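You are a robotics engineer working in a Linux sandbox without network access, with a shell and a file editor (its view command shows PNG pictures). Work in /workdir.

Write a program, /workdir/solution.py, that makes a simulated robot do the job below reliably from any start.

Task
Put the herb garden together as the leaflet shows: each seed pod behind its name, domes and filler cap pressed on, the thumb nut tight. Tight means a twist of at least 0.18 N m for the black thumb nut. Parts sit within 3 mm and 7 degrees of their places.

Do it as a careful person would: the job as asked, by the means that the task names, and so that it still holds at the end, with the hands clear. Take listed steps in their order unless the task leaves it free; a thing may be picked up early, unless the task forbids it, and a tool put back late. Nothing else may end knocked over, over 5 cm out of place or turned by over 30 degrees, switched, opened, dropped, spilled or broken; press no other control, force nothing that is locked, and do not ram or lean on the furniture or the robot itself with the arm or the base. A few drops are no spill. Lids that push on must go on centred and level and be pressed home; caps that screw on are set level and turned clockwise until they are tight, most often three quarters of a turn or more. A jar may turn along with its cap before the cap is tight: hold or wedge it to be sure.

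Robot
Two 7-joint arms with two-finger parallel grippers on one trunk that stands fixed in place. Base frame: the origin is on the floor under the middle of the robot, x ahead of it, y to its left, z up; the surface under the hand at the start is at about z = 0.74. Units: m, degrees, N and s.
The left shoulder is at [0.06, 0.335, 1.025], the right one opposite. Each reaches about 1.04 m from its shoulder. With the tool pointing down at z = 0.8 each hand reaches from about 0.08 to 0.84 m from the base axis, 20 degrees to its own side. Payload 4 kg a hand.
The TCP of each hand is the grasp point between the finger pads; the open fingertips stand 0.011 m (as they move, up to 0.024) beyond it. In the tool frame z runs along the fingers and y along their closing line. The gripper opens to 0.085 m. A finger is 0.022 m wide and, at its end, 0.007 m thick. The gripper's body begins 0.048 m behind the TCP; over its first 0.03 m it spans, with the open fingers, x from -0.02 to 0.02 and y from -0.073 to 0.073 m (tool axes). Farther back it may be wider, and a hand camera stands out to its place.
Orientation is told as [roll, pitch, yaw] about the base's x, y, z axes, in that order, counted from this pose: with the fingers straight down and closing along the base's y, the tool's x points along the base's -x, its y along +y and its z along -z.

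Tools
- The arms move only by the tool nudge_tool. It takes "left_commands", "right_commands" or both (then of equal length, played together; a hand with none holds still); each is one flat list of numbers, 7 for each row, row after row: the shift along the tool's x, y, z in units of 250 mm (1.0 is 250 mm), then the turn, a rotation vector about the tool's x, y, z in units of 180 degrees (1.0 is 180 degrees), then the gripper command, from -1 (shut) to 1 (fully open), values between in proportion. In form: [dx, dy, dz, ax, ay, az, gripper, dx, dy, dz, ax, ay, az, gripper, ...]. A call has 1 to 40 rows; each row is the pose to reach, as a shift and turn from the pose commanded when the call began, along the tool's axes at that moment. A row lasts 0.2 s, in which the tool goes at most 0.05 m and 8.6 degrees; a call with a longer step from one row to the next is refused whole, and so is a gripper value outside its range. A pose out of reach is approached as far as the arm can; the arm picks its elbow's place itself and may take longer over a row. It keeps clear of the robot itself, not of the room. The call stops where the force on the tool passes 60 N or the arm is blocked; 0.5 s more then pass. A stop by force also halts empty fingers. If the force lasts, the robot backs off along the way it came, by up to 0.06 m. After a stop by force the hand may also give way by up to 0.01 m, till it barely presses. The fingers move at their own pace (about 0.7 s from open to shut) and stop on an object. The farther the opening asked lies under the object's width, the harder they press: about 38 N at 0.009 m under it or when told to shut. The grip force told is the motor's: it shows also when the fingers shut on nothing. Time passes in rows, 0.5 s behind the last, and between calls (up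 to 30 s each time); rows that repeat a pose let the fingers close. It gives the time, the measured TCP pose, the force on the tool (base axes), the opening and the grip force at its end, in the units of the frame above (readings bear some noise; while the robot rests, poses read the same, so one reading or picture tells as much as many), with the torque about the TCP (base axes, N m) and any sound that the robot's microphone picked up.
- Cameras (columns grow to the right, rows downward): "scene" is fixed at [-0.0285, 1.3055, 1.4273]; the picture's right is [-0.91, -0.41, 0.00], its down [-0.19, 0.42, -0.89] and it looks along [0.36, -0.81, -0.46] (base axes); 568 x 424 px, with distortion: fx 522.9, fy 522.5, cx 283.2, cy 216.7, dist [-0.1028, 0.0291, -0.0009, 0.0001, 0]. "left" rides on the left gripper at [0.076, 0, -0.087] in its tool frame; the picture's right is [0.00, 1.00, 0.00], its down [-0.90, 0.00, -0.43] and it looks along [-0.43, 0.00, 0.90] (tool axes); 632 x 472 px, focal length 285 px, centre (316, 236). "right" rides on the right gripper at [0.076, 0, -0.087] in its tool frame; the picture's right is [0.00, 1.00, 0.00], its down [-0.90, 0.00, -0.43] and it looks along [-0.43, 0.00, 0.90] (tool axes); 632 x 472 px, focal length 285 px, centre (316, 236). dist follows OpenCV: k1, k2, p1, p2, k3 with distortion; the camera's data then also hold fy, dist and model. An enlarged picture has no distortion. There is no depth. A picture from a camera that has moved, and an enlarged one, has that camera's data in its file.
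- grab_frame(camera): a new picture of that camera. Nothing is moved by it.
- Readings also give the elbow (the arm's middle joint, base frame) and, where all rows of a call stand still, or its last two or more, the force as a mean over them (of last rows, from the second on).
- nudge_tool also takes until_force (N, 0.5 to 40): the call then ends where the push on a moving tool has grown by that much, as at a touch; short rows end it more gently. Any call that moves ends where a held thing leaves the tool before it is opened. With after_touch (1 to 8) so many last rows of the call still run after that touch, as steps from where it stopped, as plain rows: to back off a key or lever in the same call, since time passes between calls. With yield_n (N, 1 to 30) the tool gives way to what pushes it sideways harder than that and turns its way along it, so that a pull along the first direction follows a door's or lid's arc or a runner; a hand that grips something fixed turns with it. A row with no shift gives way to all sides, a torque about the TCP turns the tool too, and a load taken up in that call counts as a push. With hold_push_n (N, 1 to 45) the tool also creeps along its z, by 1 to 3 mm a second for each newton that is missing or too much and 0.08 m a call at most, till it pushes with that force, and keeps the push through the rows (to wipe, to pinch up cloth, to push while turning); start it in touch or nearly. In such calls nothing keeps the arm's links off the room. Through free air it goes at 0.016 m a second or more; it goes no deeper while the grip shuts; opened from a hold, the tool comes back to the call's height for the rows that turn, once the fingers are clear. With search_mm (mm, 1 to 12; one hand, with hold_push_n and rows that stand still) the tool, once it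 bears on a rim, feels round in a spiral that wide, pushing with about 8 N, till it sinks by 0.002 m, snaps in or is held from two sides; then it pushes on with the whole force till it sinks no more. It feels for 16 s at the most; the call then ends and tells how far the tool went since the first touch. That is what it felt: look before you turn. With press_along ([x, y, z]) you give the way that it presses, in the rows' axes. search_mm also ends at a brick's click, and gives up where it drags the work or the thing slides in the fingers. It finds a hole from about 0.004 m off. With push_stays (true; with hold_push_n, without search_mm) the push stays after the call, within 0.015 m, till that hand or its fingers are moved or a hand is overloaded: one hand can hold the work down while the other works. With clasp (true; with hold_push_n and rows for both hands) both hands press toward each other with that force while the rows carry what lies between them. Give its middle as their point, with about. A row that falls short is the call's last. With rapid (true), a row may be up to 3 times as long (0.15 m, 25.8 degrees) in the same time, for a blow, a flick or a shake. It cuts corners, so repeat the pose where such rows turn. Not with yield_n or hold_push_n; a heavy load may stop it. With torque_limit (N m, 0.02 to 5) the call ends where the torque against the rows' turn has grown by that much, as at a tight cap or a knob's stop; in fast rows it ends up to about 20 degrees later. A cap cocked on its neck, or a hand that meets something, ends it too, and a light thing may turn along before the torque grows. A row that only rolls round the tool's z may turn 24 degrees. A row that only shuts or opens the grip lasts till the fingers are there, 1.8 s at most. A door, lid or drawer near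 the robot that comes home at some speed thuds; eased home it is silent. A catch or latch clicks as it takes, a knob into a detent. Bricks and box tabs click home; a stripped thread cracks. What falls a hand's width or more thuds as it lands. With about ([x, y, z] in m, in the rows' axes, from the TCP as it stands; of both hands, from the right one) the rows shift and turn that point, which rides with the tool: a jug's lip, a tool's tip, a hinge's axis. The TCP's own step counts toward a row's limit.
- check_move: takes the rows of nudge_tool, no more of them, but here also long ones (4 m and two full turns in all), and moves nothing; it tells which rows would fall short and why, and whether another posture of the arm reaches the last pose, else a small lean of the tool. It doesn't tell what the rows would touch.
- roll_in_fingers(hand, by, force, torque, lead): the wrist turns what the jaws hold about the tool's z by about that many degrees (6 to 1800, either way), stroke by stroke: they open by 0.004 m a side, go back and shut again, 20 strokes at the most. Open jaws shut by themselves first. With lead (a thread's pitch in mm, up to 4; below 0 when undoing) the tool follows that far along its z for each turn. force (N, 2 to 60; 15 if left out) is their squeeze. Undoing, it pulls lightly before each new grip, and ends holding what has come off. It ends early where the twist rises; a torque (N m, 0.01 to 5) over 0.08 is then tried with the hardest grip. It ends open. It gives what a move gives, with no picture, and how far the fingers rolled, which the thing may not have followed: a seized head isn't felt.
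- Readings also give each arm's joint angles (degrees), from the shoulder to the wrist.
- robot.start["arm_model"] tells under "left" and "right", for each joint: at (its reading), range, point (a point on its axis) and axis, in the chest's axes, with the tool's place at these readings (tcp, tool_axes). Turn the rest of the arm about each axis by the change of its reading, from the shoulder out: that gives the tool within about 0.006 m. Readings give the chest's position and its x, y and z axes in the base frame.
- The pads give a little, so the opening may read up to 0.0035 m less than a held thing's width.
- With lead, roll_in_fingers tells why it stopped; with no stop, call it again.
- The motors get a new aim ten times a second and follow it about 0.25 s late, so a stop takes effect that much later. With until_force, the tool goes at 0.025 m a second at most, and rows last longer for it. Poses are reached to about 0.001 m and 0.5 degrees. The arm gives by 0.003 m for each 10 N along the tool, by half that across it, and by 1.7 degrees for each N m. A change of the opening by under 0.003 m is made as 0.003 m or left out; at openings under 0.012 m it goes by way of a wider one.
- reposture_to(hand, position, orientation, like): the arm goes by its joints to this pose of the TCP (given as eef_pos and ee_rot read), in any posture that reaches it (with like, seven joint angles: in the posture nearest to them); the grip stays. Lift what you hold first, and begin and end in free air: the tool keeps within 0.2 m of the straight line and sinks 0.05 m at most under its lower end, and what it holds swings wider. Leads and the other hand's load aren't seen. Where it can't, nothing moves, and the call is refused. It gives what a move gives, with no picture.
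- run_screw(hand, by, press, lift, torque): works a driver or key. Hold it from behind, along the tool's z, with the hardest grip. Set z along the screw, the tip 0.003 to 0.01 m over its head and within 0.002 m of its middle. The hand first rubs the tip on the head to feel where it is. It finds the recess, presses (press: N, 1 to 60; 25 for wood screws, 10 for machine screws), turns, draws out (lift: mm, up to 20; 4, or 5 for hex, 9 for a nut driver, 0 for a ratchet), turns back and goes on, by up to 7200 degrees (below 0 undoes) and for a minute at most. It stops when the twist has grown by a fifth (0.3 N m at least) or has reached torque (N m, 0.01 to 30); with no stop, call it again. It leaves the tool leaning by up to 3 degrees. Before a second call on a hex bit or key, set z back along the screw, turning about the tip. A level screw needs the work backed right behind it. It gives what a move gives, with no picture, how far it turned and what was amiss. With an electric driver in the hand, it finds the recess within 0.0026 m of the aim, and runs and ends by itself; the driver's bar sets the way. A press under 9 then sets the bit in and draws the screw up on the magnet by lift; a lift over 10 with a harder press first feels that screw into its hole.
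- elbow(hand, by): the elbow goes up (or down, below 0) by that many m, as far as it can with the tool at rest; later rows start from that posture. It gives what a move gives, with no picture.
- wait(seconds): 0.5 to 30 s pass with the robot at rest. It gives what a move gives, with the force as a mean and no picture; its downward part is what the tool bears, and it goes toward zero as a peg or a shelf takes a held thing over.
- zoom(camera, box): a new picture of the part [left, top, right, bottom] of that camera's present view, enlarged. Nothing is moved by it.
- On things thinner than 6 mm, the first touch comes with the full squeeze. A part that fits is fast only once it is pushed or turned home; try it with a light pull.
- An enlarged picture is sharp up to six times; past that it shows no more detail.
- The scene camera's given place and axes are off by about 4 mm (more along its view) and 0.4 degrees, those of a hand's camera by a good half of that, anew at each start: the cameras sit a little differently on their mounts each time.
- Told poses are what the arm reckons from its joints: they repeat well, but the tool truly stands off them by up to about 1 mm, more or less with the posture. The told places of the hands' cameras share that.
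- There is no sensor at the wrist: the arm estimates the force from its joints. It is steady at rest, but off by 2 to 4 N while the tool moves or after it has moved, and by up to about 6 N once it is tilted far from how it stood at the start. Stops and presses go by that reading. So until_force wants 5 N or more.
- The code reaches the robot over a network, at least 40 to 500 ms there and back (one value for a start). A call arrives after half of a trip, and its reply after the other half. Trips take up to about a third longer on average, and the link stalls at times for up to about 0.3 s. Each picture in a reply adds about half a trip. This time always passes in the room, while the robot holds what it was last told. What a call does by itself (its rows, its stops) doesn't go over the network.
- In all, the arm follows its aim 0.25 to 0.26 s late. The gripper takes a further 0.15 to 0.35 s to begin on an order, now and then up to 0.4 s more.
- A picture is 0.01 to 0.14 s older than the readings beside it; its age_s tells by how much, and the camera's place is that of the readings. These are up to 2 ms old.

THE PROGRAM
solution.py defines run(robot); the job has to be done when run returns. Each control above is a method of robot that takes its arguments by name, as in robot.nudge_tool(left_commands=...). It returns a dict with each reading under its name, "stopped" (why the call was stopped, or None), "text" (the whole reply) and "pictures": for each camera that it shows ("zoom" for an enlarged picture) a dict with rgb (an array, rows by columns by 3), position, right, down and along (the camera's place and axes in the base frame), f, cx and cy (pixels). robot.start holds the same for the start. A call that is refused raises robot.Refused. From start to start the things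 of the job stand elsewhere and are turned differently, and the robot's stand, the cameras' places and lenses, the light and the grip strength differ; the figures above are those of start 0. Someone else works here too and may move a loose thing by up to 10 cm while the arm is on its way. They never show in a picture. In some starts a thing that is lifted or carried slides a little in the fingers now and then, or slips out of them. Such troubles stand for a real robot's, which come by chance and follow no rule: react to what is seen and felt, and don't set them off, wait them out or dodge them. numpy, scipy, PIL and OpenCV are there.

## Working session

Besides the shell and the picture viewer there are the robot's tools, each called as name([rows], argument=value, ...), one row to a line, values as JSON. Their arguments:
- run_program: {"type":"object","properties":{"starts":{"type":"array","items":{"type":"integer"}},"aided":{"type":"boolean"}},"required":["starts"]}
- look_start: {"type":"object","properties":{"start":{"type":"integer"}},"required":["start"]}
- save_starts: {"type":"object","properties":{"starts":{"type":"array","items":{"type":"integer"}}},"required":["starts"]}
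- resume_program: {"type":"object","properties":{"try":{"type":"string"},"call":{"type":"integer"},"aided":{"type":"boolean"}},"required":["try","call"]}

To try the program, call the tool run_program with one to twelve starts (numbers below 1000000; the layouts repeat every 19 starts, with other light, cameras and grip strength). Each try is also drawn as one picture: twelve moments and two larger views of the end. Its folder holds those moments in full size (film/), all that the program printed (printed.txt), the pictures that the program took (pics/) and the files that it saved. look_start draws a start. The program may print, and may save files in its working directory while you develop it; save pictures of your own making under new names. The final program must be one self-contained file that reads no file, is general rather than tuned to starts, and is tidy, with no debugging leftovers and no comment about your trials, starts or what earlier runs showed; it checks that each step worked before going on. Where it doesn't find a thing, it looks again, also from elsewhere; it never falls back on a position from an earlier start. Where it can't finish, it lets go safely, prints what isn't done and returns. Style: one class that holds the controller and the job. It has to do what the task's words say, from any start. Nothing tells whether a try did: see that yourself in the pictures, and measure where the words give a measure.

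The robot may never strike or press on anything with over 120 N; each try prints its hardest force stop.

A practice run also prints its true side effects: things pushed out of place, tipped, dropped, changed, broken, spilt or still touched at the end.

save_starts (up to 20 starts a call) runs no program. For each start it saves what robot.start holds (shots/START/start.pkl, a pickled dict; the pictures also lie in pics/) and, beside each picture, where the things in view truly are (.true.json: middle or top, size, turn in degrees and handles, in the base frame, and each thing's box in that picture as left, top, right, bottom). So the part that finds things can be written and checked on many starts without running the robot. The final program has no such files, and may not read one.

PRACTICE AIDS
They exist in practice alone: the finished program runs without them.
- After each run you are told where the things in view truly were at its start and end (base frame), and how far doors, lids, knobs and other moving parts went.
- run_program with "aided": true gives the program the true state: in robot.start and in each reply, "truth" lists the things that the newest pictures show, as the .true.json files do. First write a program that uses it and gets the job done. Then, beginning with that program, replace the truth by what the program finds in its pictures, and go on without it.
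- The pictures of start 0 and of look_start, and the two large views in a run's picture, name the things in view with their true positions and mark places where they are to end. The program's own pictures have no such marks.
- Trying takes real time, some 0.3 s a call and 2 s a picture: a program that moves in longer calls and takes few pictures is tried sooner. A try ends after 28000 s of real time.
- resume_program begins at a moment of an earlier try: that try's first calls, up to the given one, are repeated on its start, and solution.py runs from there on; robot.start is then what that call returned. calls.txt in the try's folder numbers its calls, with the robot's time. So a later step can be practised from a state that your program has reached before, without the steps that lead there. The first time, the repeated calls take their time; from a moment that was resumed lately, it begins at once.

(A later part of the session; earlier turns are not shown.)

run_program(starts=[129,130,131,132,133,134,135,20011,30517,48203,77140,90368])

```text
start 129: the program ran to its end; ended at 833 s after 403 calls; force stops 0; side effects: none; picture: runs/058_start129/film.png
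truly, at the start (base frame, m): herb trough middle [0.61, -0.018, 0.776], turned -91.0 degrees; grey planter deck middle [0.421, -0.061, 0.755], turned -88.0 degrees; net basket middle [0.423, -0.295, 0.768], turned -72.0 degrees; green basil pod middle [0.568, -0.334, 0.767], turned -80.0 degrees; net basket middle [0.532, -0.539, 0.768], turned 32.0 degrees; purple chive pod middle [0.518, -0.297, 0.767], turned -97.0 degrees; net basket middle [0.644, -0.277, 0.768], turned -170.0 degrees; yellow dill pod middle [0.668, -0.383, 0.767], turned 25.0 degrees; net basket middle [0.833, -0.347, 0.768], turned -141.0 degrees; red thyme pod middle [0.575, -0.265, 0.767], turned -82.0 degrees; orange dipstick middle [0.722, 0.047, 0.775], turned 13.0 degrees; lamp post middle [0.67, 0.195, 0.836], turned -90.0 degrees; white lamp hood middle [0.512, 0.362, 0.75], turned -176.0 degrees; clear dome middle [0.407, -0.44, 0.758], turned -83.0 degrees; clear dome middle [0.517, -0.414, 0.758], turned -87.0 degrees; clear dome middle [0.593, -0.443, 0.758], turned -81.0 degrees
truly, at the end (base frame, m): herb trough middle [0.552, -0.067, 0.776], turned -92.0 degrees; grey planter deck middle [0.535, -0.066, 0.819], turned -92.0 degrees; net basket middle [0.53, 0.05, 0.798], turned 10.0 degrees; green basil pod middle [0.529, 0.049, 0.813], turned 18.0 degrees; net basket middle [0.529, -0.016, 0.798], turned 90.0 degrees; purple chive pod middle [0.53, -0.016, 0.813], turned -69.0 degrees; net basket middle [0.526, -0.116, 0.798], turned -109.0 degrees; yellow dill pod middle [0.526, -0.115, 0.813], turned 56.0 degrees; net basket middle [0.523, -0.182, 0.798], turned -82.0 degrees; red thyme pod middle [0.523, -0.183, 0.813], turned -71.0 degrees; orange dipstick middle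 [0.574, 0.017, 0.795], turned 162.0 degrees; lamp post middle [0.611, -0.069, 0.861], turned -92.0 degrees; white lamp hood middle [0.563, -0.067, 0.929], turned -92.0 degrees; clear dome middle [0.53, 0.05, 0.837], turned -25.0 degrees; clear dome middle [0.529, -0.016, 0.837], turned -45.0 degrees; clear dome middle [0.526, -0.116, 0.837], turned -37.0 degrees
The herb garden is put together.

start 130: the program ran to its end; ended at 903 s after 417 calls; force stops 0; side effects: none; picture: runs/058_start130/film.png
truly, at the start (base frame, m): herb trough middle [0.694, 0.051, 0.776], turned -176.0 degrees; grey planter deck middle [0.44, 0.015, 0.755], turned -85.0 degrees; net basket middle [0.569, -0.123, 0.768], turned 137.0 degrees; green basil pod middle [0.642, -0.209, 0.767], turned -104.0 degrees; net basket middle [0.528, -0.205, 0.768], turned -105.0 degrees; purple chive pod middle [0.454, -0.293, 0.767], turned -92.0 degrees; net basket middle [0.401, -0.196, 0.768], turned 17.0 degrees; yellow dill pod middle [0.698, -0.176, 0.767], turned -95.0 degrees; net basket middle [0.73, -0.092, 0.768], turned 165.0 degrees; red thyme pod middle [0.506, -0.272, 0.767], turned -104.0 degrees; orange dipstick middle [0.365, 0.354, 0.775], turned -92.0 degrees; lamp post middle [0.67, 0.295, 0.836], turned -90.0 degrees; white lamp hood middle [0.577, 0.499, 0.75], turned -34.0 degrees; clear dome middle [0.481, -0.456, 0.758], turned 92.0 degrees; clear dome middle [0.446, -0.364, 0.758], turned -104.0 degrees; clear dome middle [0.532, -0.345, 0.758], turned -102.0 degrees
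truly, at the end (base frame, m): herb trough middle [0.513, 0.0, 0.776], turned -175.0 degrees; grey planter deck middle [0.511, 0.019, 0.819], turned -175.0 degrees; net basket middle [0.461, 0.022, 0.798], turned -166.0 degrees; green basil pod middle [0.627, 0.038, 0.813], turned -81.0 degrees; net basket middle [0.56, 0.031, 0.798], turned -143.0 degrees; purple chive pod middle [0.56, 0.03, 0.813], turned -85.0 degrees; net basket middle [0.626, 0.037, 0.798], turned 51.0 degrees; yellow dill pod middle [0.461, 0.022, 0.813], turned -37.0 degrees; net basket middle [0.393, 0.016, 0.798], turned -155.0 degrees; red thyme pod middle [0.394, 0.017, 0.813], turned -51.0 degrees; orange dipstick middle [0.597, -0.01, 0.795], turned -133.0 degrees; lamp post middle [0.519, -0.058, 0.861], turned -85.0 degrees; white lamp hood middle [0.515, -0.01, 0.929], turned -175.0 degrees; clear dome middle [0.56, 0.031, 0.837], turned 114.0 degrees; clear dome middle [0.626, 0.037, 0.837], turned -71.0 degrees; clear dome middle [0.461, 0.022, 0.837], turned -25.0 degrees
Trying again, as the fingers met something on their way round the dome.
The herb garden is put together.

start 131: the program ran to its end; ended at 636 s after 385 calls; force stops 0; side effects: none; picture: runs/058_start131/film.png
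truly, at the start (base frame, m): herb trough middle [0.595, 0.0, 0.776], turned 90.0 degrees; grey planter deck middle [0.368, -0.005, 0.755], turned -92.0 degrees; net basket middle [0.362, -0.241, 0.768], turned 101.0 degrees; green basil pod middle [0.459, -0.253, 0.767], turned -95.0 degrees; net basket middle [0.534, -0.242, 0.768], turned -20.0 degrees; purple chive pod middle [0.384, -0.326, 0.767], turned -64.0 degrees; net basket middle [0.771, -0.171, 0.768], turned -149.0 degrees; yellow dill pod middle [0.682, -0.296, 0.767], turned -99.0 degrees; net basket middle [0.742, -0.438, 0.768], turned -91.0 degrees; red thyme pod middle [0.438, -0.337, 0.767], turned 22.0 degrees; orange dipstick middle [0.418, 0.201, 0.775], turned 119.0 degrees; lamp post middle [0.62, 0.245, 0.836], turned -90.0 degrees; white lamp hood middle [0.508, 0.421, 0.75], turned 44.0 degrees; clear dome middle [0.361, -0.401, 0.758], turned 24.0 degrees; clear dome middle [0.509, -0.337, 0.758], turned -94.0 degrees; clear dome middle [0.603, -0.322, 0.758], turned -100.0 degrees
truly, at the end (base frame, m): herb trough middle [0.56, -0.018, 0.776], turned 90.0 degrees; grey planter deck middle [0.578, -0.017, 0.819], turned 90.0 degrees; net basket middle [0.584, -0.133, 0.798], turned 119.0 degrees; green basil pod middle [0.585, -0.132, 0.813], turned -79.0 degrees; net basket middle [0.584, -0.067, 0.798], turned 12.0 degrees; purple chive pod middle [0.584, -0.066, 0.813], turned 9.0 degrees; net basket middle [0.586, 0.099, 0.798], turned -105.0 degrees; yellow dill pod middle [0.584, 0.032, 0.813], turned -65.0 degrees; net basket middle [0.585, 0.033, 0.798], turned -45.0 degrees; red thyme pod middle [0.586, 0.099, 0.813], turned 67.0 degrees; orange dipstick middle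 [0.542, -0.1, 0.795], turned 90.0 degrees; lamp post middle [0.501, -0.018, 0.861], turned -90.0 degrees; white lamp hood middle [0.549, -0.019, 0.929], turned 90.0 degrees; clear dome middle [0.584, -0.133, 0.837], turned 70.0 degrees; clear dome middle [0.584, -0.067, 0.837], turned -50.0 degrees; clear dome middle [0.585, 0.033, 0.837], turned -71.0 degrees
The herb garden is put together.

start 132: the program ran to its end; ended at 777 s after 397 calls; force stops 0; side effects: none; picture: runs/058_start132/film.png
truly, at the start (base frame, m): herb trough middle [0.678, -0.027, 0.776], turned 7.0 degrees; grey planter deck middle [0.422, -0.021, 0.755], turned 92.0 degrees; net basket middle [0.394, -0.507, 0.768], turned -56.0 degrees; green basil pod middle [0.665, -0.219, 0.767], turned -177.0 degrees; net basket middle [0.491, -0.251, 0.768], turned 74.0 degrees; purple chive pod middle [0.39, -0.264, 0.767], turned -74.0 degrees; net basket middle [0.593, -0.203, 0.768], turned 168.0 degrees; yellow dill pod middle [0.811, -0.188, 0.767], turned -66.0 degrees; net basket middle [0.72, -0.509, 0.768], turned 55.0 degrees; red thyme pod middle [0.569, -0.318, 0.767], turned -96.0 degrees; orange dipstick middle [0.583, 0.119, 0.775], turned 64.0 degrees; lamp post middle [0.67, 0.245, 0.836], turned -90.0 degrees; white lamp hood middle [0.625, 0.446, 0.75], turned 13.0 degrees; clear dome middle [0.4, -0.347, 0.758], turned -82.0 degrees; clear dome middle [0.473, -0.464, 0.758], turned -99.0 degrees; clear dome middle [0.592, -0.458, 0.758], turned -58.0 degrees
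truly, at the end (base frame, m): herb trough middle [0.549, -0.039, 0.776], turned 7.0 degrees; grey planter deck middle [0.552, -0.056, 0.819], turned 7.0 degrees; net basket middle [0.439, -0.079, 0.798], turned 11.0 degrees; green basil pod middle [0.439, -0.079, 0.813], turned -154.0 degrees; net basket middle [0.503, -0.07, 0.798], turned 99.0 degrees; purple chive pod middle [0.502, -0.07, 0.813], turned -49.0 degrees; net basket middle [0.603, -0.057, 0.798], turned -171.0 degrees; yellow dill pod middle [0.603, -0.058, 0.813], turned -62.0 degrees; net basket middle [0.669, -0.05, 0.798], turned 92.0 degrees; red thyme pod middle [0.67, -0.05, 0.813], turned -74.0 degrees; orange dipstick middle [0.466, -0.03, 0.795], turned -5.0 degrees; lamp post middle [0.542, 0.019, 0.861], turned -83.0 degrees; white lamp hood middle [0.548, -0.028, 0.929], turned 8.0 degrees; clear dome middle [0.439, -0.079, 0.837], turned -45.0 degrees; clear dome middle [0.503, -0.07, 0.837], turned -45.0 degrees; clear dome middle [0.603, -0.057, 0.837], turned -22.0 degrees
The herb garden is put together.

start 133: the program ran to its end; ended at 695 s after 387 calls; force stops 0; side effects: none; picture: runs/058_start133/film.png
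truly, at the start (base frame, m): herb trough middle [0.508, 0.116, 0.776], turned -90.0 degrees; grey planter deck middle [0.336, 0.11, 0.755], turned -93.0 degrees; net basket middle [0.421, -0.404, 0.768], turned 58.0 degrees; green basil pod middle [0.598, -0.109, 0.767], turned -70.0 degrees; net basket middle [0.51, -0.161, 0.768], turned 64.0 degrees; purple chive pod middle [0.283, -0.244, 0.767], turned -117.0 degrees; net basket middle [0.679, -0.051, 0.768], turned -68.0 degrees; yellow dill pod middle [0.672, -0.137, 0.767], turned -124.0 degrees; net basket middle [0.335, -0.111, 0.768], turned -69.0 degrees; red thyme pod middle [0.324, -0.18, 0.767], turned -107.0 degrees; orange dipstick middle [0.628, 0.187, 0.775], turned -150.0 degrees; lamp post middle [0.57, 0.345, 0.836], turned -90.0 degrees; white lamp hood middle [0.517, 0.524, 0.75], turned -32.0 degrees; clear dome middle [0.403, -0.23, 0.758], turned -85.0 degrees; clear dome middle [0.396, -0.306, 0.758], turned -92.0 degrees; clear dome middle [0.477, -0.302, 0.758], turned -89.0 degrees
truly, at the end (base frame, m): herb trough middle [0.492, 0.099, 0.776], turned -90.0 degrees; grey planter deck middle [0.474, 0.101, 0.819], turned -90.0 degrees; net basket middle [0.465, 0.15, 0.798], turned 131.0 degrees; green basil pod middle [0.468, 0.217, 0.813], turned -39.0 degrees; net basket middle [0.467, 0.051, 0.798], turned 113.0 degrees; purple chive pod middle [0.465, 0.151, 0.813], turned -79.0 degrees; net basket middle [0.467, -0.015, 0.798], turned -51.0 degrees; yellow dill pod middle [0.467, 0.051, 0.813], turned -74.0 degrees; net basket middle [0.468, 0.216, 0.798], turned -22.0 degrees; red thyme pod middle [0.468, -0.015, 0.813], turned -98.0 degrees; orange dipstick middle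 [0.511, 0.184, 0.795], turned -165.0 degrees; lamp post middle [0.55, 0.099, 0.861], turned -90.0 degrees; white lamp hood middle [0.503, 0.099, 0.929], turned -90.0 degrees; clear dome middle [0.465, 0.15, 0.837], turned -58.0 degrees; clear dome middle [0.468, 0.216, 0.837], turned -47.0 degrees; clear dome middle [0.467, 0.051, 0.837], turned -44.0 degrees
The herb garden is put together.

start 134: the program ran to its end; ended at 815 s after 452 calls; force stops 0; side effects: none; picture: runs/058_start134/film.png
truly, at the start (base frame, m): herb trough middle [0.679, 0.087, 0.776], turned 101.0 degrees; grey planter deck middle [0.443, 0.103, 0.755], turned -79.0 degrees; net basket middle [0.407, -0.395, 0.768], turned -133.0 degrees; green basil pod middle [0.501, -0.119, 0.767], turned -121.0 degrees; net basket middle [0.581, -0.168, 0.768], turned 86.0 degrees; purple chive pod middle [0.54, -0.234, 0.767], turned -106.0 degrees; net basket middle [0.387, -0.13, 0.768], turned -160.0 degrees; yellow dill pod middle [0.605, -0.244, 0.767], turned -117.0 degrees; net basket middle [0.769, -0.181, 0.768], turned 32.0 degrees; red thyme pod middle [0.454, -0.214, 0.767], turned 149.0 degrees; orange dipstick middle [0.38, 0.358, 0.775], turned 119.0 degrees; lamp post middle [0.67, 0.345, 0.836], turned -90.0 degrees; white lamp hood middle [0.623, 0.526, 0.75], turned -8.0 degrees; clear dome middle [0.41, -0.303, 0.758], turned -90.0 degrees; clear dome middle [0.497, -0.344, 0.758], turned -140.0 degrees; clear dome middle [0.593, -0.318, 0.758], turned -103.0 degrees
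truly, at the end (base frame, m): herb trough middle [0.554, 0.039, 0.776], turned 101.0 degrees; grey planter deck middle [0.573, 0.042, 0.819], turned 101.0 degrees; net basket middle [0.591, -0.005, 0.798], turned -92.0 degrees; green basil pod middle [0.604, -0.07, 0.813], turned -124.0 degrees; net basket middle [0.572, 0.093, 0.798], turned 93.0 degrees; purple chive pod middle [0.591, -0.006, 0.813], turned -17.0 degrees; net basket middle [0.604, -0.071, 0.798], turned -133.0 degrees; yellow dill pod middle [0.572, 0.093, 0.813], turned -91.0 degrees; net basket middle [0.559, 0.158, 0.798], turned 86.0 degrees; red thyme pod middle [0.558, 0.158, 0.813], turned -168.0 degrees; orange dipstick middle [0.554, -0.047, 0.795], turned 40.0 degrees; lamp post middle [0.496, 0.028, 0.861], turned -169.0 degrees; white lamp hood middle [0.543, 0.038, 0.929], turned 101.0 degrees; clear dome middle [0.604, -0.071, 0.837], turned -63.0 degrees; clear dome middle [0.591, -0.005, 0.837], turned -113.0 degrees; clear dome middle [0.572, 0.093, 0.837], turned -62.0 degrees
Trying again, as the deck was not seen well enough to calibrate on.
Trying again, as the dome slipped out of the fingers.
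The herb garden is put together.

start 135: the program ran to its end; ended at 678 s after 377 calls; force stops 0; side effects: none; picture: runs/058_start135/film.png
truly, at the start (base frame, m): herb trough middle [0.714, -0.075, 0.776], turned 167.0 degrees; grey planter deck middle [0.452, -0.009, 0.755], turned -91.0 degrees; net basket middle [0.617, -0.264, 0.768], turned -113.0 degrees; green basil pod middle [0.607, -0.388, 0.767], turned 23.0 degrees; net basket middle [0.721, -0.277, 0.768], turned -160.0 degrees; purple chive pod middle [0.413, -0.375, 0.767], turned -106.0 degrees; net basket middle [0.797, -0.312, 0.768], turned -11.0 degrees; yellow dill pod middle [0.747, -0.374, 0.767], turned -81.0 degrees; net basket middle [0.401, -0.289, 0.768], turned -74.0 degrees; red thyme pod middle [0.529, -0.28, 0.767], turned 136.0 degrees; orange dipstick middle [0.714, 0.093, 0.775], turned -123.0 degrees; lamp post middle [0.67, 0.195, 0.836], turned -90.0 degrees; white lamp hood middle [0.566, 0.359, 0.75], turned -156.0 degrees; clear dome middle [0.41, -0.464, 0.758], turned -56.0 degrees; clear dome middle [0.503, -0.474, 0.758], turned -123.0 degrees; clear dome middle [0.535, -0.368, 0.758], turned -72.0 degrees
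truly, at the end (base frame, m): herb trough middle [0.523, -0.027, 0.776], turned 168.0 degrees; grey planter deck middle [0.528, -0.008, 0.819], turned 168.0 degrees; net basket middle [0.579, -0.012, 0.798], turned -81.0 degrees; green basil pod middle [0.643, -0.027, 0.813], turned 51.0 degrees; net basket middle [0.481, 0.01, 0.798], turned -127.0 degrees; purple chive pod middle [0.58, -0.012, 0.813], turned -59.0 degrees; net basket middle [0.416, 0.025, 0.798], turned 33.0 degrees; yellow dill pod middle [0.482, 0.01, 0.813], turned -49.0 degrees; net basket middle [0.644, -0.026, 0.798], turned -41.0 degrees; red thyme pod middle [0.416, 0.024, 0.813], turned 164.0 degrees; orange dipstick middle [0.602, -0.061, 0.795], turned -105.0 degrees; lamp post middle [0.511, -0.084, 0.861], turned -102.0 degrees; white lamp hood middle [0.521, -0.037, 0.929], turned 168.0 degrees; clear dome middle [0.644, -0.026, 0.837], turned -10.0 degrees; clear dome middle [0.579, -0.012, 0.837], turned -75.0 degrees; clear dome middle [0.481, 0.01, 0.837], turned -25.0 degrees
The herb garden is put together.

start 20011: the program ran to its end; ended at 669 s after 394 calls; force stops 0; side effects: none; picture: runs/058_start20011/film.png
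truly, at the start (base frame, m): herb trough middle [0.674, 0.126, 0.776], turned -86.0 degrees; grey planter deck middle [0.498, 0.095, 0.755], turned -88.0 degrees; net basket middle [0.584, -0.431, 0.768], turned 98.0 degrees; green basil pod middle [0.657, -0.201, 0.767], turned -79.0 degrees; net basket middle [0.869, 0.051, 0.768], turned -89.0 degrees; purple chive pod middle [0.439, -0.18, 0.767], turned 58.0 degrees; net basket middle [0.815, -0.076, 0.768], turned -158.0 degrees; yellow dill pod middle [0.728, -0.223, 0.767], turned 175.0 degrees; net basket middle [0.628, -0.119, 0.768], turned -128.0 degrees; red thyme pod middle [0.491, -0.138, 0.767], turned -96.0 degrees; orange dipstick middle [0.812, 0.144, 0.775], turned -173.0 degrees; lamp post middle [0.72, 0.345, 0.836], turned -90.0 degrees; white lamp hood middle [0.659, 0.509, 0.75], turned -156.0 degrees; clear dome middle [0.473, -0.323, 0.758], turned -74.0 degrees; clear dome middle [0.568, -0.272, 0.758], turned -90.0 degrees; clear dome middle [0.646, -0.293, 0.758], turned -19.0 degrees
truly, at the end (base frame, m): herb trough middle [0.537, 0.077, 0.776], turned -86.0 degrees; grey planter deck middle [0.519, 0.075, 0.819], turned -86.0 degrees; net basket middle [0.504, 0.19, 0.798], turned 154.0 degrees; green basil pod middle [0.503, 0.19, 0.813], turned -27.0 degrees; net basket middle [0.519, -0.042, 0.798], turned -148.0 degrees; purple chive pod middle [0.509, 0.124, 0.813], turned 78.0 degrees; net basket middle [0.515, 0.025, 0.798], turned -109.0 degrees; yellow dill pod middle [0.515, 0.025, 0.813], turned -152.0 degrees; net basket middle [0.508, 0.124, 0.798], turned -138.0 degrees; red thyme pod middle [0.52, -0.042, 0.813], turned -95.0 degrees; orange dipstick middle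 [0.55, 0.16, 0.795], turned 71.0 degrees; lamp post middle [0.595, 0.081, 0.861], turned -86.0 degrees; white lamp hood middle [0.547, 0.078, 0.929], turned -86.0 degrees; clear dome middle [0.504, 0.19, 0.837], turned -25.0 degrees; clear dome middle [0.508, 0.124, 0.837], turned -40.0 degrees; clear dome middle [0.515, 0.025, 0.837], turned 30.0 degrees
The herb garden is put together.

start 30517: the program ran to its end; ended at 822 s after 380 calls; force stops 0; side effects: none; picture: runs/058_start30517/film.png
truly, at the start (base frame, m): herb trough middle [0.564, 0.045, 0.776], turned -90.0 degrees; grey planter deck middle [0.394, 0.053, 0.755], turned -84.0 degrees; net basket middle [0.414, -0.497, 0.768], turned 133.0 degrees; green basil pod middle [0.488, -0.174, 0.767], turned -73.0 degrees; net basket middle [0.783, 0.015, 0.768], turned 66.0 degrees; purple chive pod middle [0.338, -0.206, 0.767], turned -31.0 degrees; net basket middle [0.769, -0.368, 0.768], turned 70.0 degrees; yellow dill pod middle [0.706, -0.252, 0.767], turned -107.0 degrees; net basket middle [0.607, -0.2, 0.768], turned -134.0 degrees; red thyme pod middle [0.47, -0.283, 0.767], turned 131.0 degrees; orange dipstick middle [0.623, 0.239, 0.775], turned -139.0 degrees; lamp post middle [0.62, 0.295, 0.836], turned -90.0 degrees; white lamp hood middle [0.502, 0.483, 0.75], turned 143.0 degrees; clear dome middle [0.359, -0.314, 0.758], turned -65.0 degrees; clear dome middle [0.455, -0.368, 0.758], turned 50.0 degrees; clear dome middle [0.546, -0.374, 0.758], turned -101.0 degrees
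truly, at the end (base frame, m): herb trough middle [0.563, 0.037, 0.776], turned -90.0 degrees; grey planter deck middle [0.544, 0.038, 0.819], turned -90.0 degrees; net basket middle [0.536, 0.155, 0.798], turned -141.0 degrees; green basil pod middle [0.535, 0.154, 0.813], turned -34.0 degrees; net basket middle [0.537, -0.078, 0.798], turned 97.0 degrees; purple chive pod middle [0.536, 0.088, 0.813], turned -1.0 degrees; net basket middle [0.537, -0.012, 0.798], turned 115.0 degrees; yellow dill pod middle [0.537, -0.011, 0.813], turned -77.0 degrees; net basket middle [0.536, 0.089, 0.798], turned -104.0 degrees; red thyme pod middle [0.538, -0.078, 0.813], turned 149.0 degrees; orange dipstick middle [0.58, 0.12, 0.795], turned -95.0 degrees; lamp post middle [0.621, 0.037, 0.861], turned -90.0 degrees; white lamp hood middle [0.573, 0.038, 0.929], turned -90.0 degrees; clear dome middle [0.536, 0.155, 0.837], turned 23.0 degrees; clear dome middle [0.536, 0.089, 0.837], turned 93.0 degrees; clear dome middle [0.537, -0.012, 0.837], turned -57.0 degrees
The herb garden is put together.

start 48203: the program ran to its end; ended at 792 s after 410 calls; force stops 0; side effects: none; picture: runs/058_start48203/film.png
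truly, at the start (base frame, m): herb trough middle [0.508, 0.116, 0.776], turned -90.0 degrees; grey planter deck middle [0.336, 0.11, 0.755], turned -93.0 degrees; net basket middle [0.421, -0.404, 0.768], turned 58.0 degrees; green basil pod middle [0.598, -0.109, 0.767], turned -70.0 degrees; net basket middle [0.51, -0.161, 0.768], turned 64.0 degrees; purple chive pod middle [0.283, -0.244, 0.767], turned -117.0 degrees; net basket middle [0.679, -0.051, 0.768], turned -68.0 degrees; yellow dill pod middle [0.672, -0.137, 0.767], turned -124.0 degrees; net basket middle [0.335, -0.111, 0.768], turned -69.0 degrees; red thyme pod middle [0.324, -0.18, 0.767], turned -107.0 degrees; orange dipstick middle [0.628, 0.187, 0.775], turned -150.0 degrees; lamp post middle [0.57, 0.345, 0.836], turned -90.0 degrees; white lamp hood middle [0.517, 0.524, 0.75], turned -32.0 degrees; clear dome middle [0.403, -0.23, 0.758], turned -85.0 degrees; clear dome middle [0.396, -0.306, 0.758], turned -92.0 degrees; clear dome middle [0.477, -0.302, 0.758], turned -89.0 degrees
truly, at the end (base frame, m): herb trough middle [0.49, 0.099, 0.776], turned -89.0 degrees; grey planter deck middle [0.472, 0.098, 0.819], turned -89.0 degrees; net basket middle [0.464, 0.149, 0.798], turned 118.0 degrees; green basil pod middle [0.463, 0.215, 0.813], turned -39.0 degrees; net basket middle [0.466, 0.049, 0.798], turned 95.0 degrees; purple chive pod middle [0.464, 0.15, 0.813], turned -88.0 degrees; net basket middle [0.466, -0.018, 0.798], turned -53.0 degrees; yellow dill pod middle [0.466, 0.049, 0.813], turned -92.0 degrees; net basket middle [0.464, 0.215, 0.798], turned -23.0 degrees; red thyme pod middle [0.466, -0.018, 0.813], turned -108.0 degrees; orange dipstick middle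 [0.508, 0.182, 0.795], turned -165.0 degrees; lamp post middle [0.548, 0.1, 0.861], turned -89.0 degrees; white lamp hood middle [0.501, 0.099, 0.929], turned -89.0 degrees; clear dome middle [0.464, 0.149, 0.837], turned -55.0 degrees; clear dome middle [0.464, 0.215, 0.837], turned -47.0 degrees; clear dome middle [0.466, 0.049, 0.837], turned -44.0 degrees
Trying again, as the deck was not seen well enough to calibrate on.
The herb garden is put together.

start 77140: the program ran to its end; ended at 710 s after 415 calls; force stops 0; side effects: none; picture: runs/058_start77140/film.png
truly, at the start (base frame, m): herb trough middle [0.508, 0.116, 0.776], turned -90.0 degrees; grey planter deck middle [0.336, 0.11, 0.755], turned -93.0 degrees; net basket middle [0.421, -0.404, 0.768], turned 58.0 degrees; green basil pod middle [0.598, -0.109, 0.767], turned -70.0 degrees; net basket middle [0.51, -0.161, 0.768], turned 64.0 degrees; purple chive pod middle [0.283, -0.244, 0.767], turned -117.0 degrees; net basket middle [0.679, -0.051, 0.768], turned -68.0 degrees; yellow dill pod middle [0.672, -0.137, 0.767], turned -124.0 degrees; net basket middle [0.335, -0.111, 0.768], turned -69.0 degrees; red thyme pod middle [0.324, -0.18, 0.767], turned -107.0 degrees; orange dipstick middle [0.628, 0.187, 0.775], turned -150.0 degrees; lamp post middle [0.57, 0.345, 0.836], turned -90.0 degrees; white lamp hood middle [0.517, 0.524, 0.75], turned -32.0 degrees; clear dome middle [0.403, -0.23, 0.758], turned -85.0 degrees; clear dome middle [0.396, -0.306, 0.758], turned -92.0 degrees; clear dome middle [0.477, -0.302, 0.758], turned -89.0 degrees
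truly, at the end (base frame, m): herb trough middle [0.49, 0.098, 0.776], turned -90.0 degrees; grey planter deck middle [0.472, 0.099, 0.819], turned -90.0 degrees; net basket middle [0.465, 0.149, 0.798], turned 113.0 degrees; green basil pod middle [0.466, 0.215, 0.813], turned -41.0 degrees; net basket middle [0.465, 0.049, 0.798], turned 112.0 degrees; purple chive pod middle [0.466, 0.15, 0.813], turned -87.0 degrees; net basket middle [0.464, -0.016, 0.798], turned -52.0 degrees; yellow dill pod middle [0.464, 0.048, 0.813], turned -76.0 degrees; net basket middle [0.466, 0.216, 0.798], turned -23.0 degrees; red thyme pod middle [0.464, -0.015, 0.813], turned -92.0 degrees; orange dipstick middle [0.509, 0.182, 0.795], turned -166.0 degrees; lamp post middle [0.549, 0.098, 0.861], turned -90.0 degrees; white lamp hood middle [0.501, 0.099, 0.929], turned -90.0 degrees; clear dome middle [0.465, 0.149, 0.837], turned -55.0 degrees; clear dome middle [0.466, 0.216, 0.837], turned -48.0 degrees; clear dome middle [0.465, 0.049, 0.837], turned -45.0 degrees
The herb garden is put together.

start 90368: the program ran to its end; ended at 682 s after 377 calls; force stops 0; side effects: none; picture: runs/058_start90368/film.png
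truly, at the start (base frame, m): herb trough middle [0.674, 0.126, 0.776], turned -86.0 degrees; grey planter deck middle [0.498, 0.095, 0.755], turned -88.0 degrees; net basket middle [0.584, -0.431, 0.768], turned 98.0 degrees; green basil pod middle [0.657, -0.201, 0.767], turned -79.0 degrees; net basket middle [0.869, 0.051, 0.768], turned -89.0 degrees; purple chive pod middle [0.439, -0.18, 0.767], turned 58.0 degrees; net basket middle [0.815, -0.076, 0.768], turned -158.0 degrees; yellow dill pod middle [0.728, -0.223, 0.767], turned 175.0 degrees; net basket middle [0.628, -0.119, 0.768], turned -128.0 degrees; red thyme pod middle [0.491, -0.138, 0.767], turned -96.0 degrees; orange dipstick middle [0.812, 0.144, 0.775], turned -173.0 degrees; lamp post middle [0.72, 0.345, 0.836], turned -90.0 degrees; white lamp hood middle [0.659, 0.509, 0.75], turned -156.0 degrees; clear dome middle [0.473, -0.323, 0.758], turned -74.0 degrees; clear dome middle [0.568, -0.272, 0.758], turned -90.0 degrees; clear dome middle [0.646, -0.293, 0.758], turned -19.0 degrees
truly, at the end (base frame, m): herb trough middle [0.532, 0.078, 0.776], turned -87.0 degrees; grey planter deck middle [0.514, 0.078, 0.819], turned -87.0 degrees; net basket middle [0.5, 0.194, 0.798], turned 179.0 degrees; green basil pod middle [0.499, 0.193, 0.813], turned -33.0 degrees; net basket middle [0.513, -0.039, 0.798], turned -146.0 degrees; purple chive pod middle [0.502, 0.128, 0.813], turned 76.0 degrees; net basket middle [0.509, 0.028, 0.798], turned -109.0 degrees; yellow dill pod middle [0.509, 0.028, 0.813], turned -155.0 degrees; net basket middle [0.503, 0.127, 0.798], turned -139.0 degrees; red thyme pod middle [0.513, -0.038, 0.813], turned -95.0 degrees; orange dipstick middle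 [0.546, 0.163, 0.795], turned 71.0 degrees; lamp post middle [0.59, 0.081, 0.861], turned -87.0 degrees; white lamp hood middle [0.543, 0.08, 0.929], turned -88.0 degrees; clear dome middle [0.5, 0.194, 0.837], turned -26.0 degrees; clear dome middle [0.503, 0.127, 0.837], turned -41.0 degrees; clear dome middle [0.509, 0.028, 0.837], turned 29.0 degrees
The herb garden is put together.
```

```bash
cd /workdir; ls; cat clean.sh; cat mk.sh; wc -l solution.py v/new.py; ls runs | tail -30
```

```text
chk.py
chk2.py
clean.sh
col.py
crop.py
dk.py
dry.py
dry2.py
e1.py
e2.py
e3.py
e4.py
e5.py
e6.py
e7.py
e8.py
e9.py
ed.py
ev.sh
head.py
lay.py
lg.sh
meas.py
mk.sh
mkres.py
mont.py
moved.py
mv.py
p1.py
p2.py
p3.py
p4.py
p5.py
peek.py
pics
rb.py
rp.py
runs
shots
sol_026.py
sol_042.py
solution.py
src
src_015
src_017
src_018
src_019
src_021
src_025
src_027
src_042
src_057
start0
t1.py
t10.py
t11.py
t12.py
t13.py
t14.py
t15.py
t16.py
t17.py
t18.py
t19.py
t2.py
t20.py
t21.py
t22.py
t23.py
t24.py
t25.py
t26.py
t27.py
t28.py
t29.py
t3.py
t30.py
t31.py
t32.py
t33.py
t34.py
t35.py
t36.py
t37.py
t38.py
t39.py
t4.py
t40.py
t41.py
t42.py
t43.py
t44.py
t45.py
t46.py
t47.py
t5.py
t50.py
t51.py
t52.py
t53.py
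t54.py
t55.py
t56.py
t57.py
t58.py
t59.py
t6.py
t60.py
t61.py
t7.py
t8.py
t9.py
tp.py
tr.py
v
vv.py
vw.py
cd /workdir/src; cat a_head.py b_see.py c_find.py d_move.py e_job.py | grep -v '#DEV' | python -c "import sys;print(sys.stdin.read().rstrip())" > ${1:-../solution.py}
cd /workdir/src; cat a_head.py b_see.py c_find.py d_move.py e_job.py "$@" > ../solution.py
  1685 solution.py
  1606 v/new.py
  3291 total
053_start1014
053_start1021
053_start1036
054_start1036
055_start1021
056_start1021
057_start117
057_start118
057_start119
057_start120
057_start121
057_start122
057_start123
057_start124
057_start125
057_start126
057_start127
057_start128
058_start129
058_start130
058_start131
058_start132
058_start133
058_start134
058_start135
058_start20011
058_start30517
058_start48203
058_start77140
058_start90368
```

```bash
cd /workdir; cat chk.py; cat chk2.py; cat ev.sh; python chk.py 58 129 130 131 132 133 134
```

```text
import sys,re,pickle,cv2,numpy as np
run=int(sys.argv[1]); ims=[]
for s in map(int,sys.argv[2:]):
    L=open(f'runs/{run:03d}_start{s}/log.txt').read().split('\n'); out=[]
    for i,l in enumerate(L):
        if ' resists ' in l:
            a,b=(float(re.search(r'Tz (\S+)',L[i-k])[1]) for k in(2,1)); out.append(round(a-b,2))
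    print(s,out,[l.split('locate_hood')[1][:8] for l in L if 'locate_hood' in l and 'view' not in l])
    n=[int(re.search(r'view (\d+)',l)[1]) for l in L if ' view ' in l][-1]
    im=cv2.imdecode(pickle.load(open(f'runs/{run:03d}_start{s}/v{n:03d}.pkl','rb'))['picture']['jpg'],1)[:,:,::-1].copy()
    cv2.putText(im,str(s),(5,25),0,.9,(0,255,255),2); ims.append(cv2.resize(im,(474,354),interpolation=cv2.INTER_AREA))
while len(ims)%4: ims.append(ims[0]*0)
cv2.imwrite('v/m1.png',np.vstack([np.hstack(ims[i:i+4]) for i in range(0,len(ims),4)]))
import sys,glob,cv2,numpy as np,json
run=int(sys.argv[1]); ims=[]
for s in map(int,sys.argv[2:]):
    calls=[l.split() for l in open(f'runs/{run:03d}_start{s}/calls.txt') if l[0].isdigit()]
    fs=sorted(glob.glob(f'runs/{run:03d}_start{s}/pics/*.png'))
    f=fs[-1]; print(s,len(fs),f)
    im=cv2.imread(f)[70:330,110:520].copy()
    im=cv2.resize(im,None,fx=1.5,fy=1.5,interpolation=cv2.INTER_CUBIC)
    cv2.putText(im,str(s),(5,25),0,.9,(0,255,255),2); ims.append(im)
while len(ims)%3: ims.append(ims[0]*0)
cv2.imwrite('v/m1.png',np.vstack([np.hstack(ims[i:i+3]) for i in range(0,len(ims),3)]))
# ev.sh run start from to [width]
awk -v a=$3 -v b=$4 '{c=substr($2,2)+0} c>=a&&c<=b' runs/$(printf %03d $1)_start$2/log.txt | grep -v '  \. \|locate_trough (True\|relocate_trough\| view \| aim  \| pick  \| insert  \| inspect  \|let_go  \|None) (\|install RAISED\|insert RAISED\|pick RAISED\|resists' | sed 's/, / /g; s/ ([0-9]*s)$//; s/\.\([0-9]\) / /g; s/-0 /0 /g; s/Setback//; s/ =*$//' | tr -d "'[]{}()" | cut -d' ' -f2- | cut -c1-${5:-130}
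129 [0.07, 0.03, -0.01, 0.36, 0.34, 0.31] [' (-3.0, ', ' (0.0, [']
130 [0.03, 0.06, 0.34, 0.5, 0.39] [' (-4.0, ', ' (-0.5, ']
131 [0.2, 0.05, -0.12, 0.56, 0.58, 0.63] [' (-3.9, ', ' (-0.2, ']
132 [-0.06, 0.13, 0.24, 0.48, 0.41, 0.62] [' (-3.2, ', ' (0.7, [']
133 [-0.03, 0.03, 0.36, 0.27, 0.42] [' (-3.0, ', ' (0.2, [']
134 [0.09, 0.01, 0.51, 0.62, 0.46] [' (-4.2, ', ' (-0.1, ']
```

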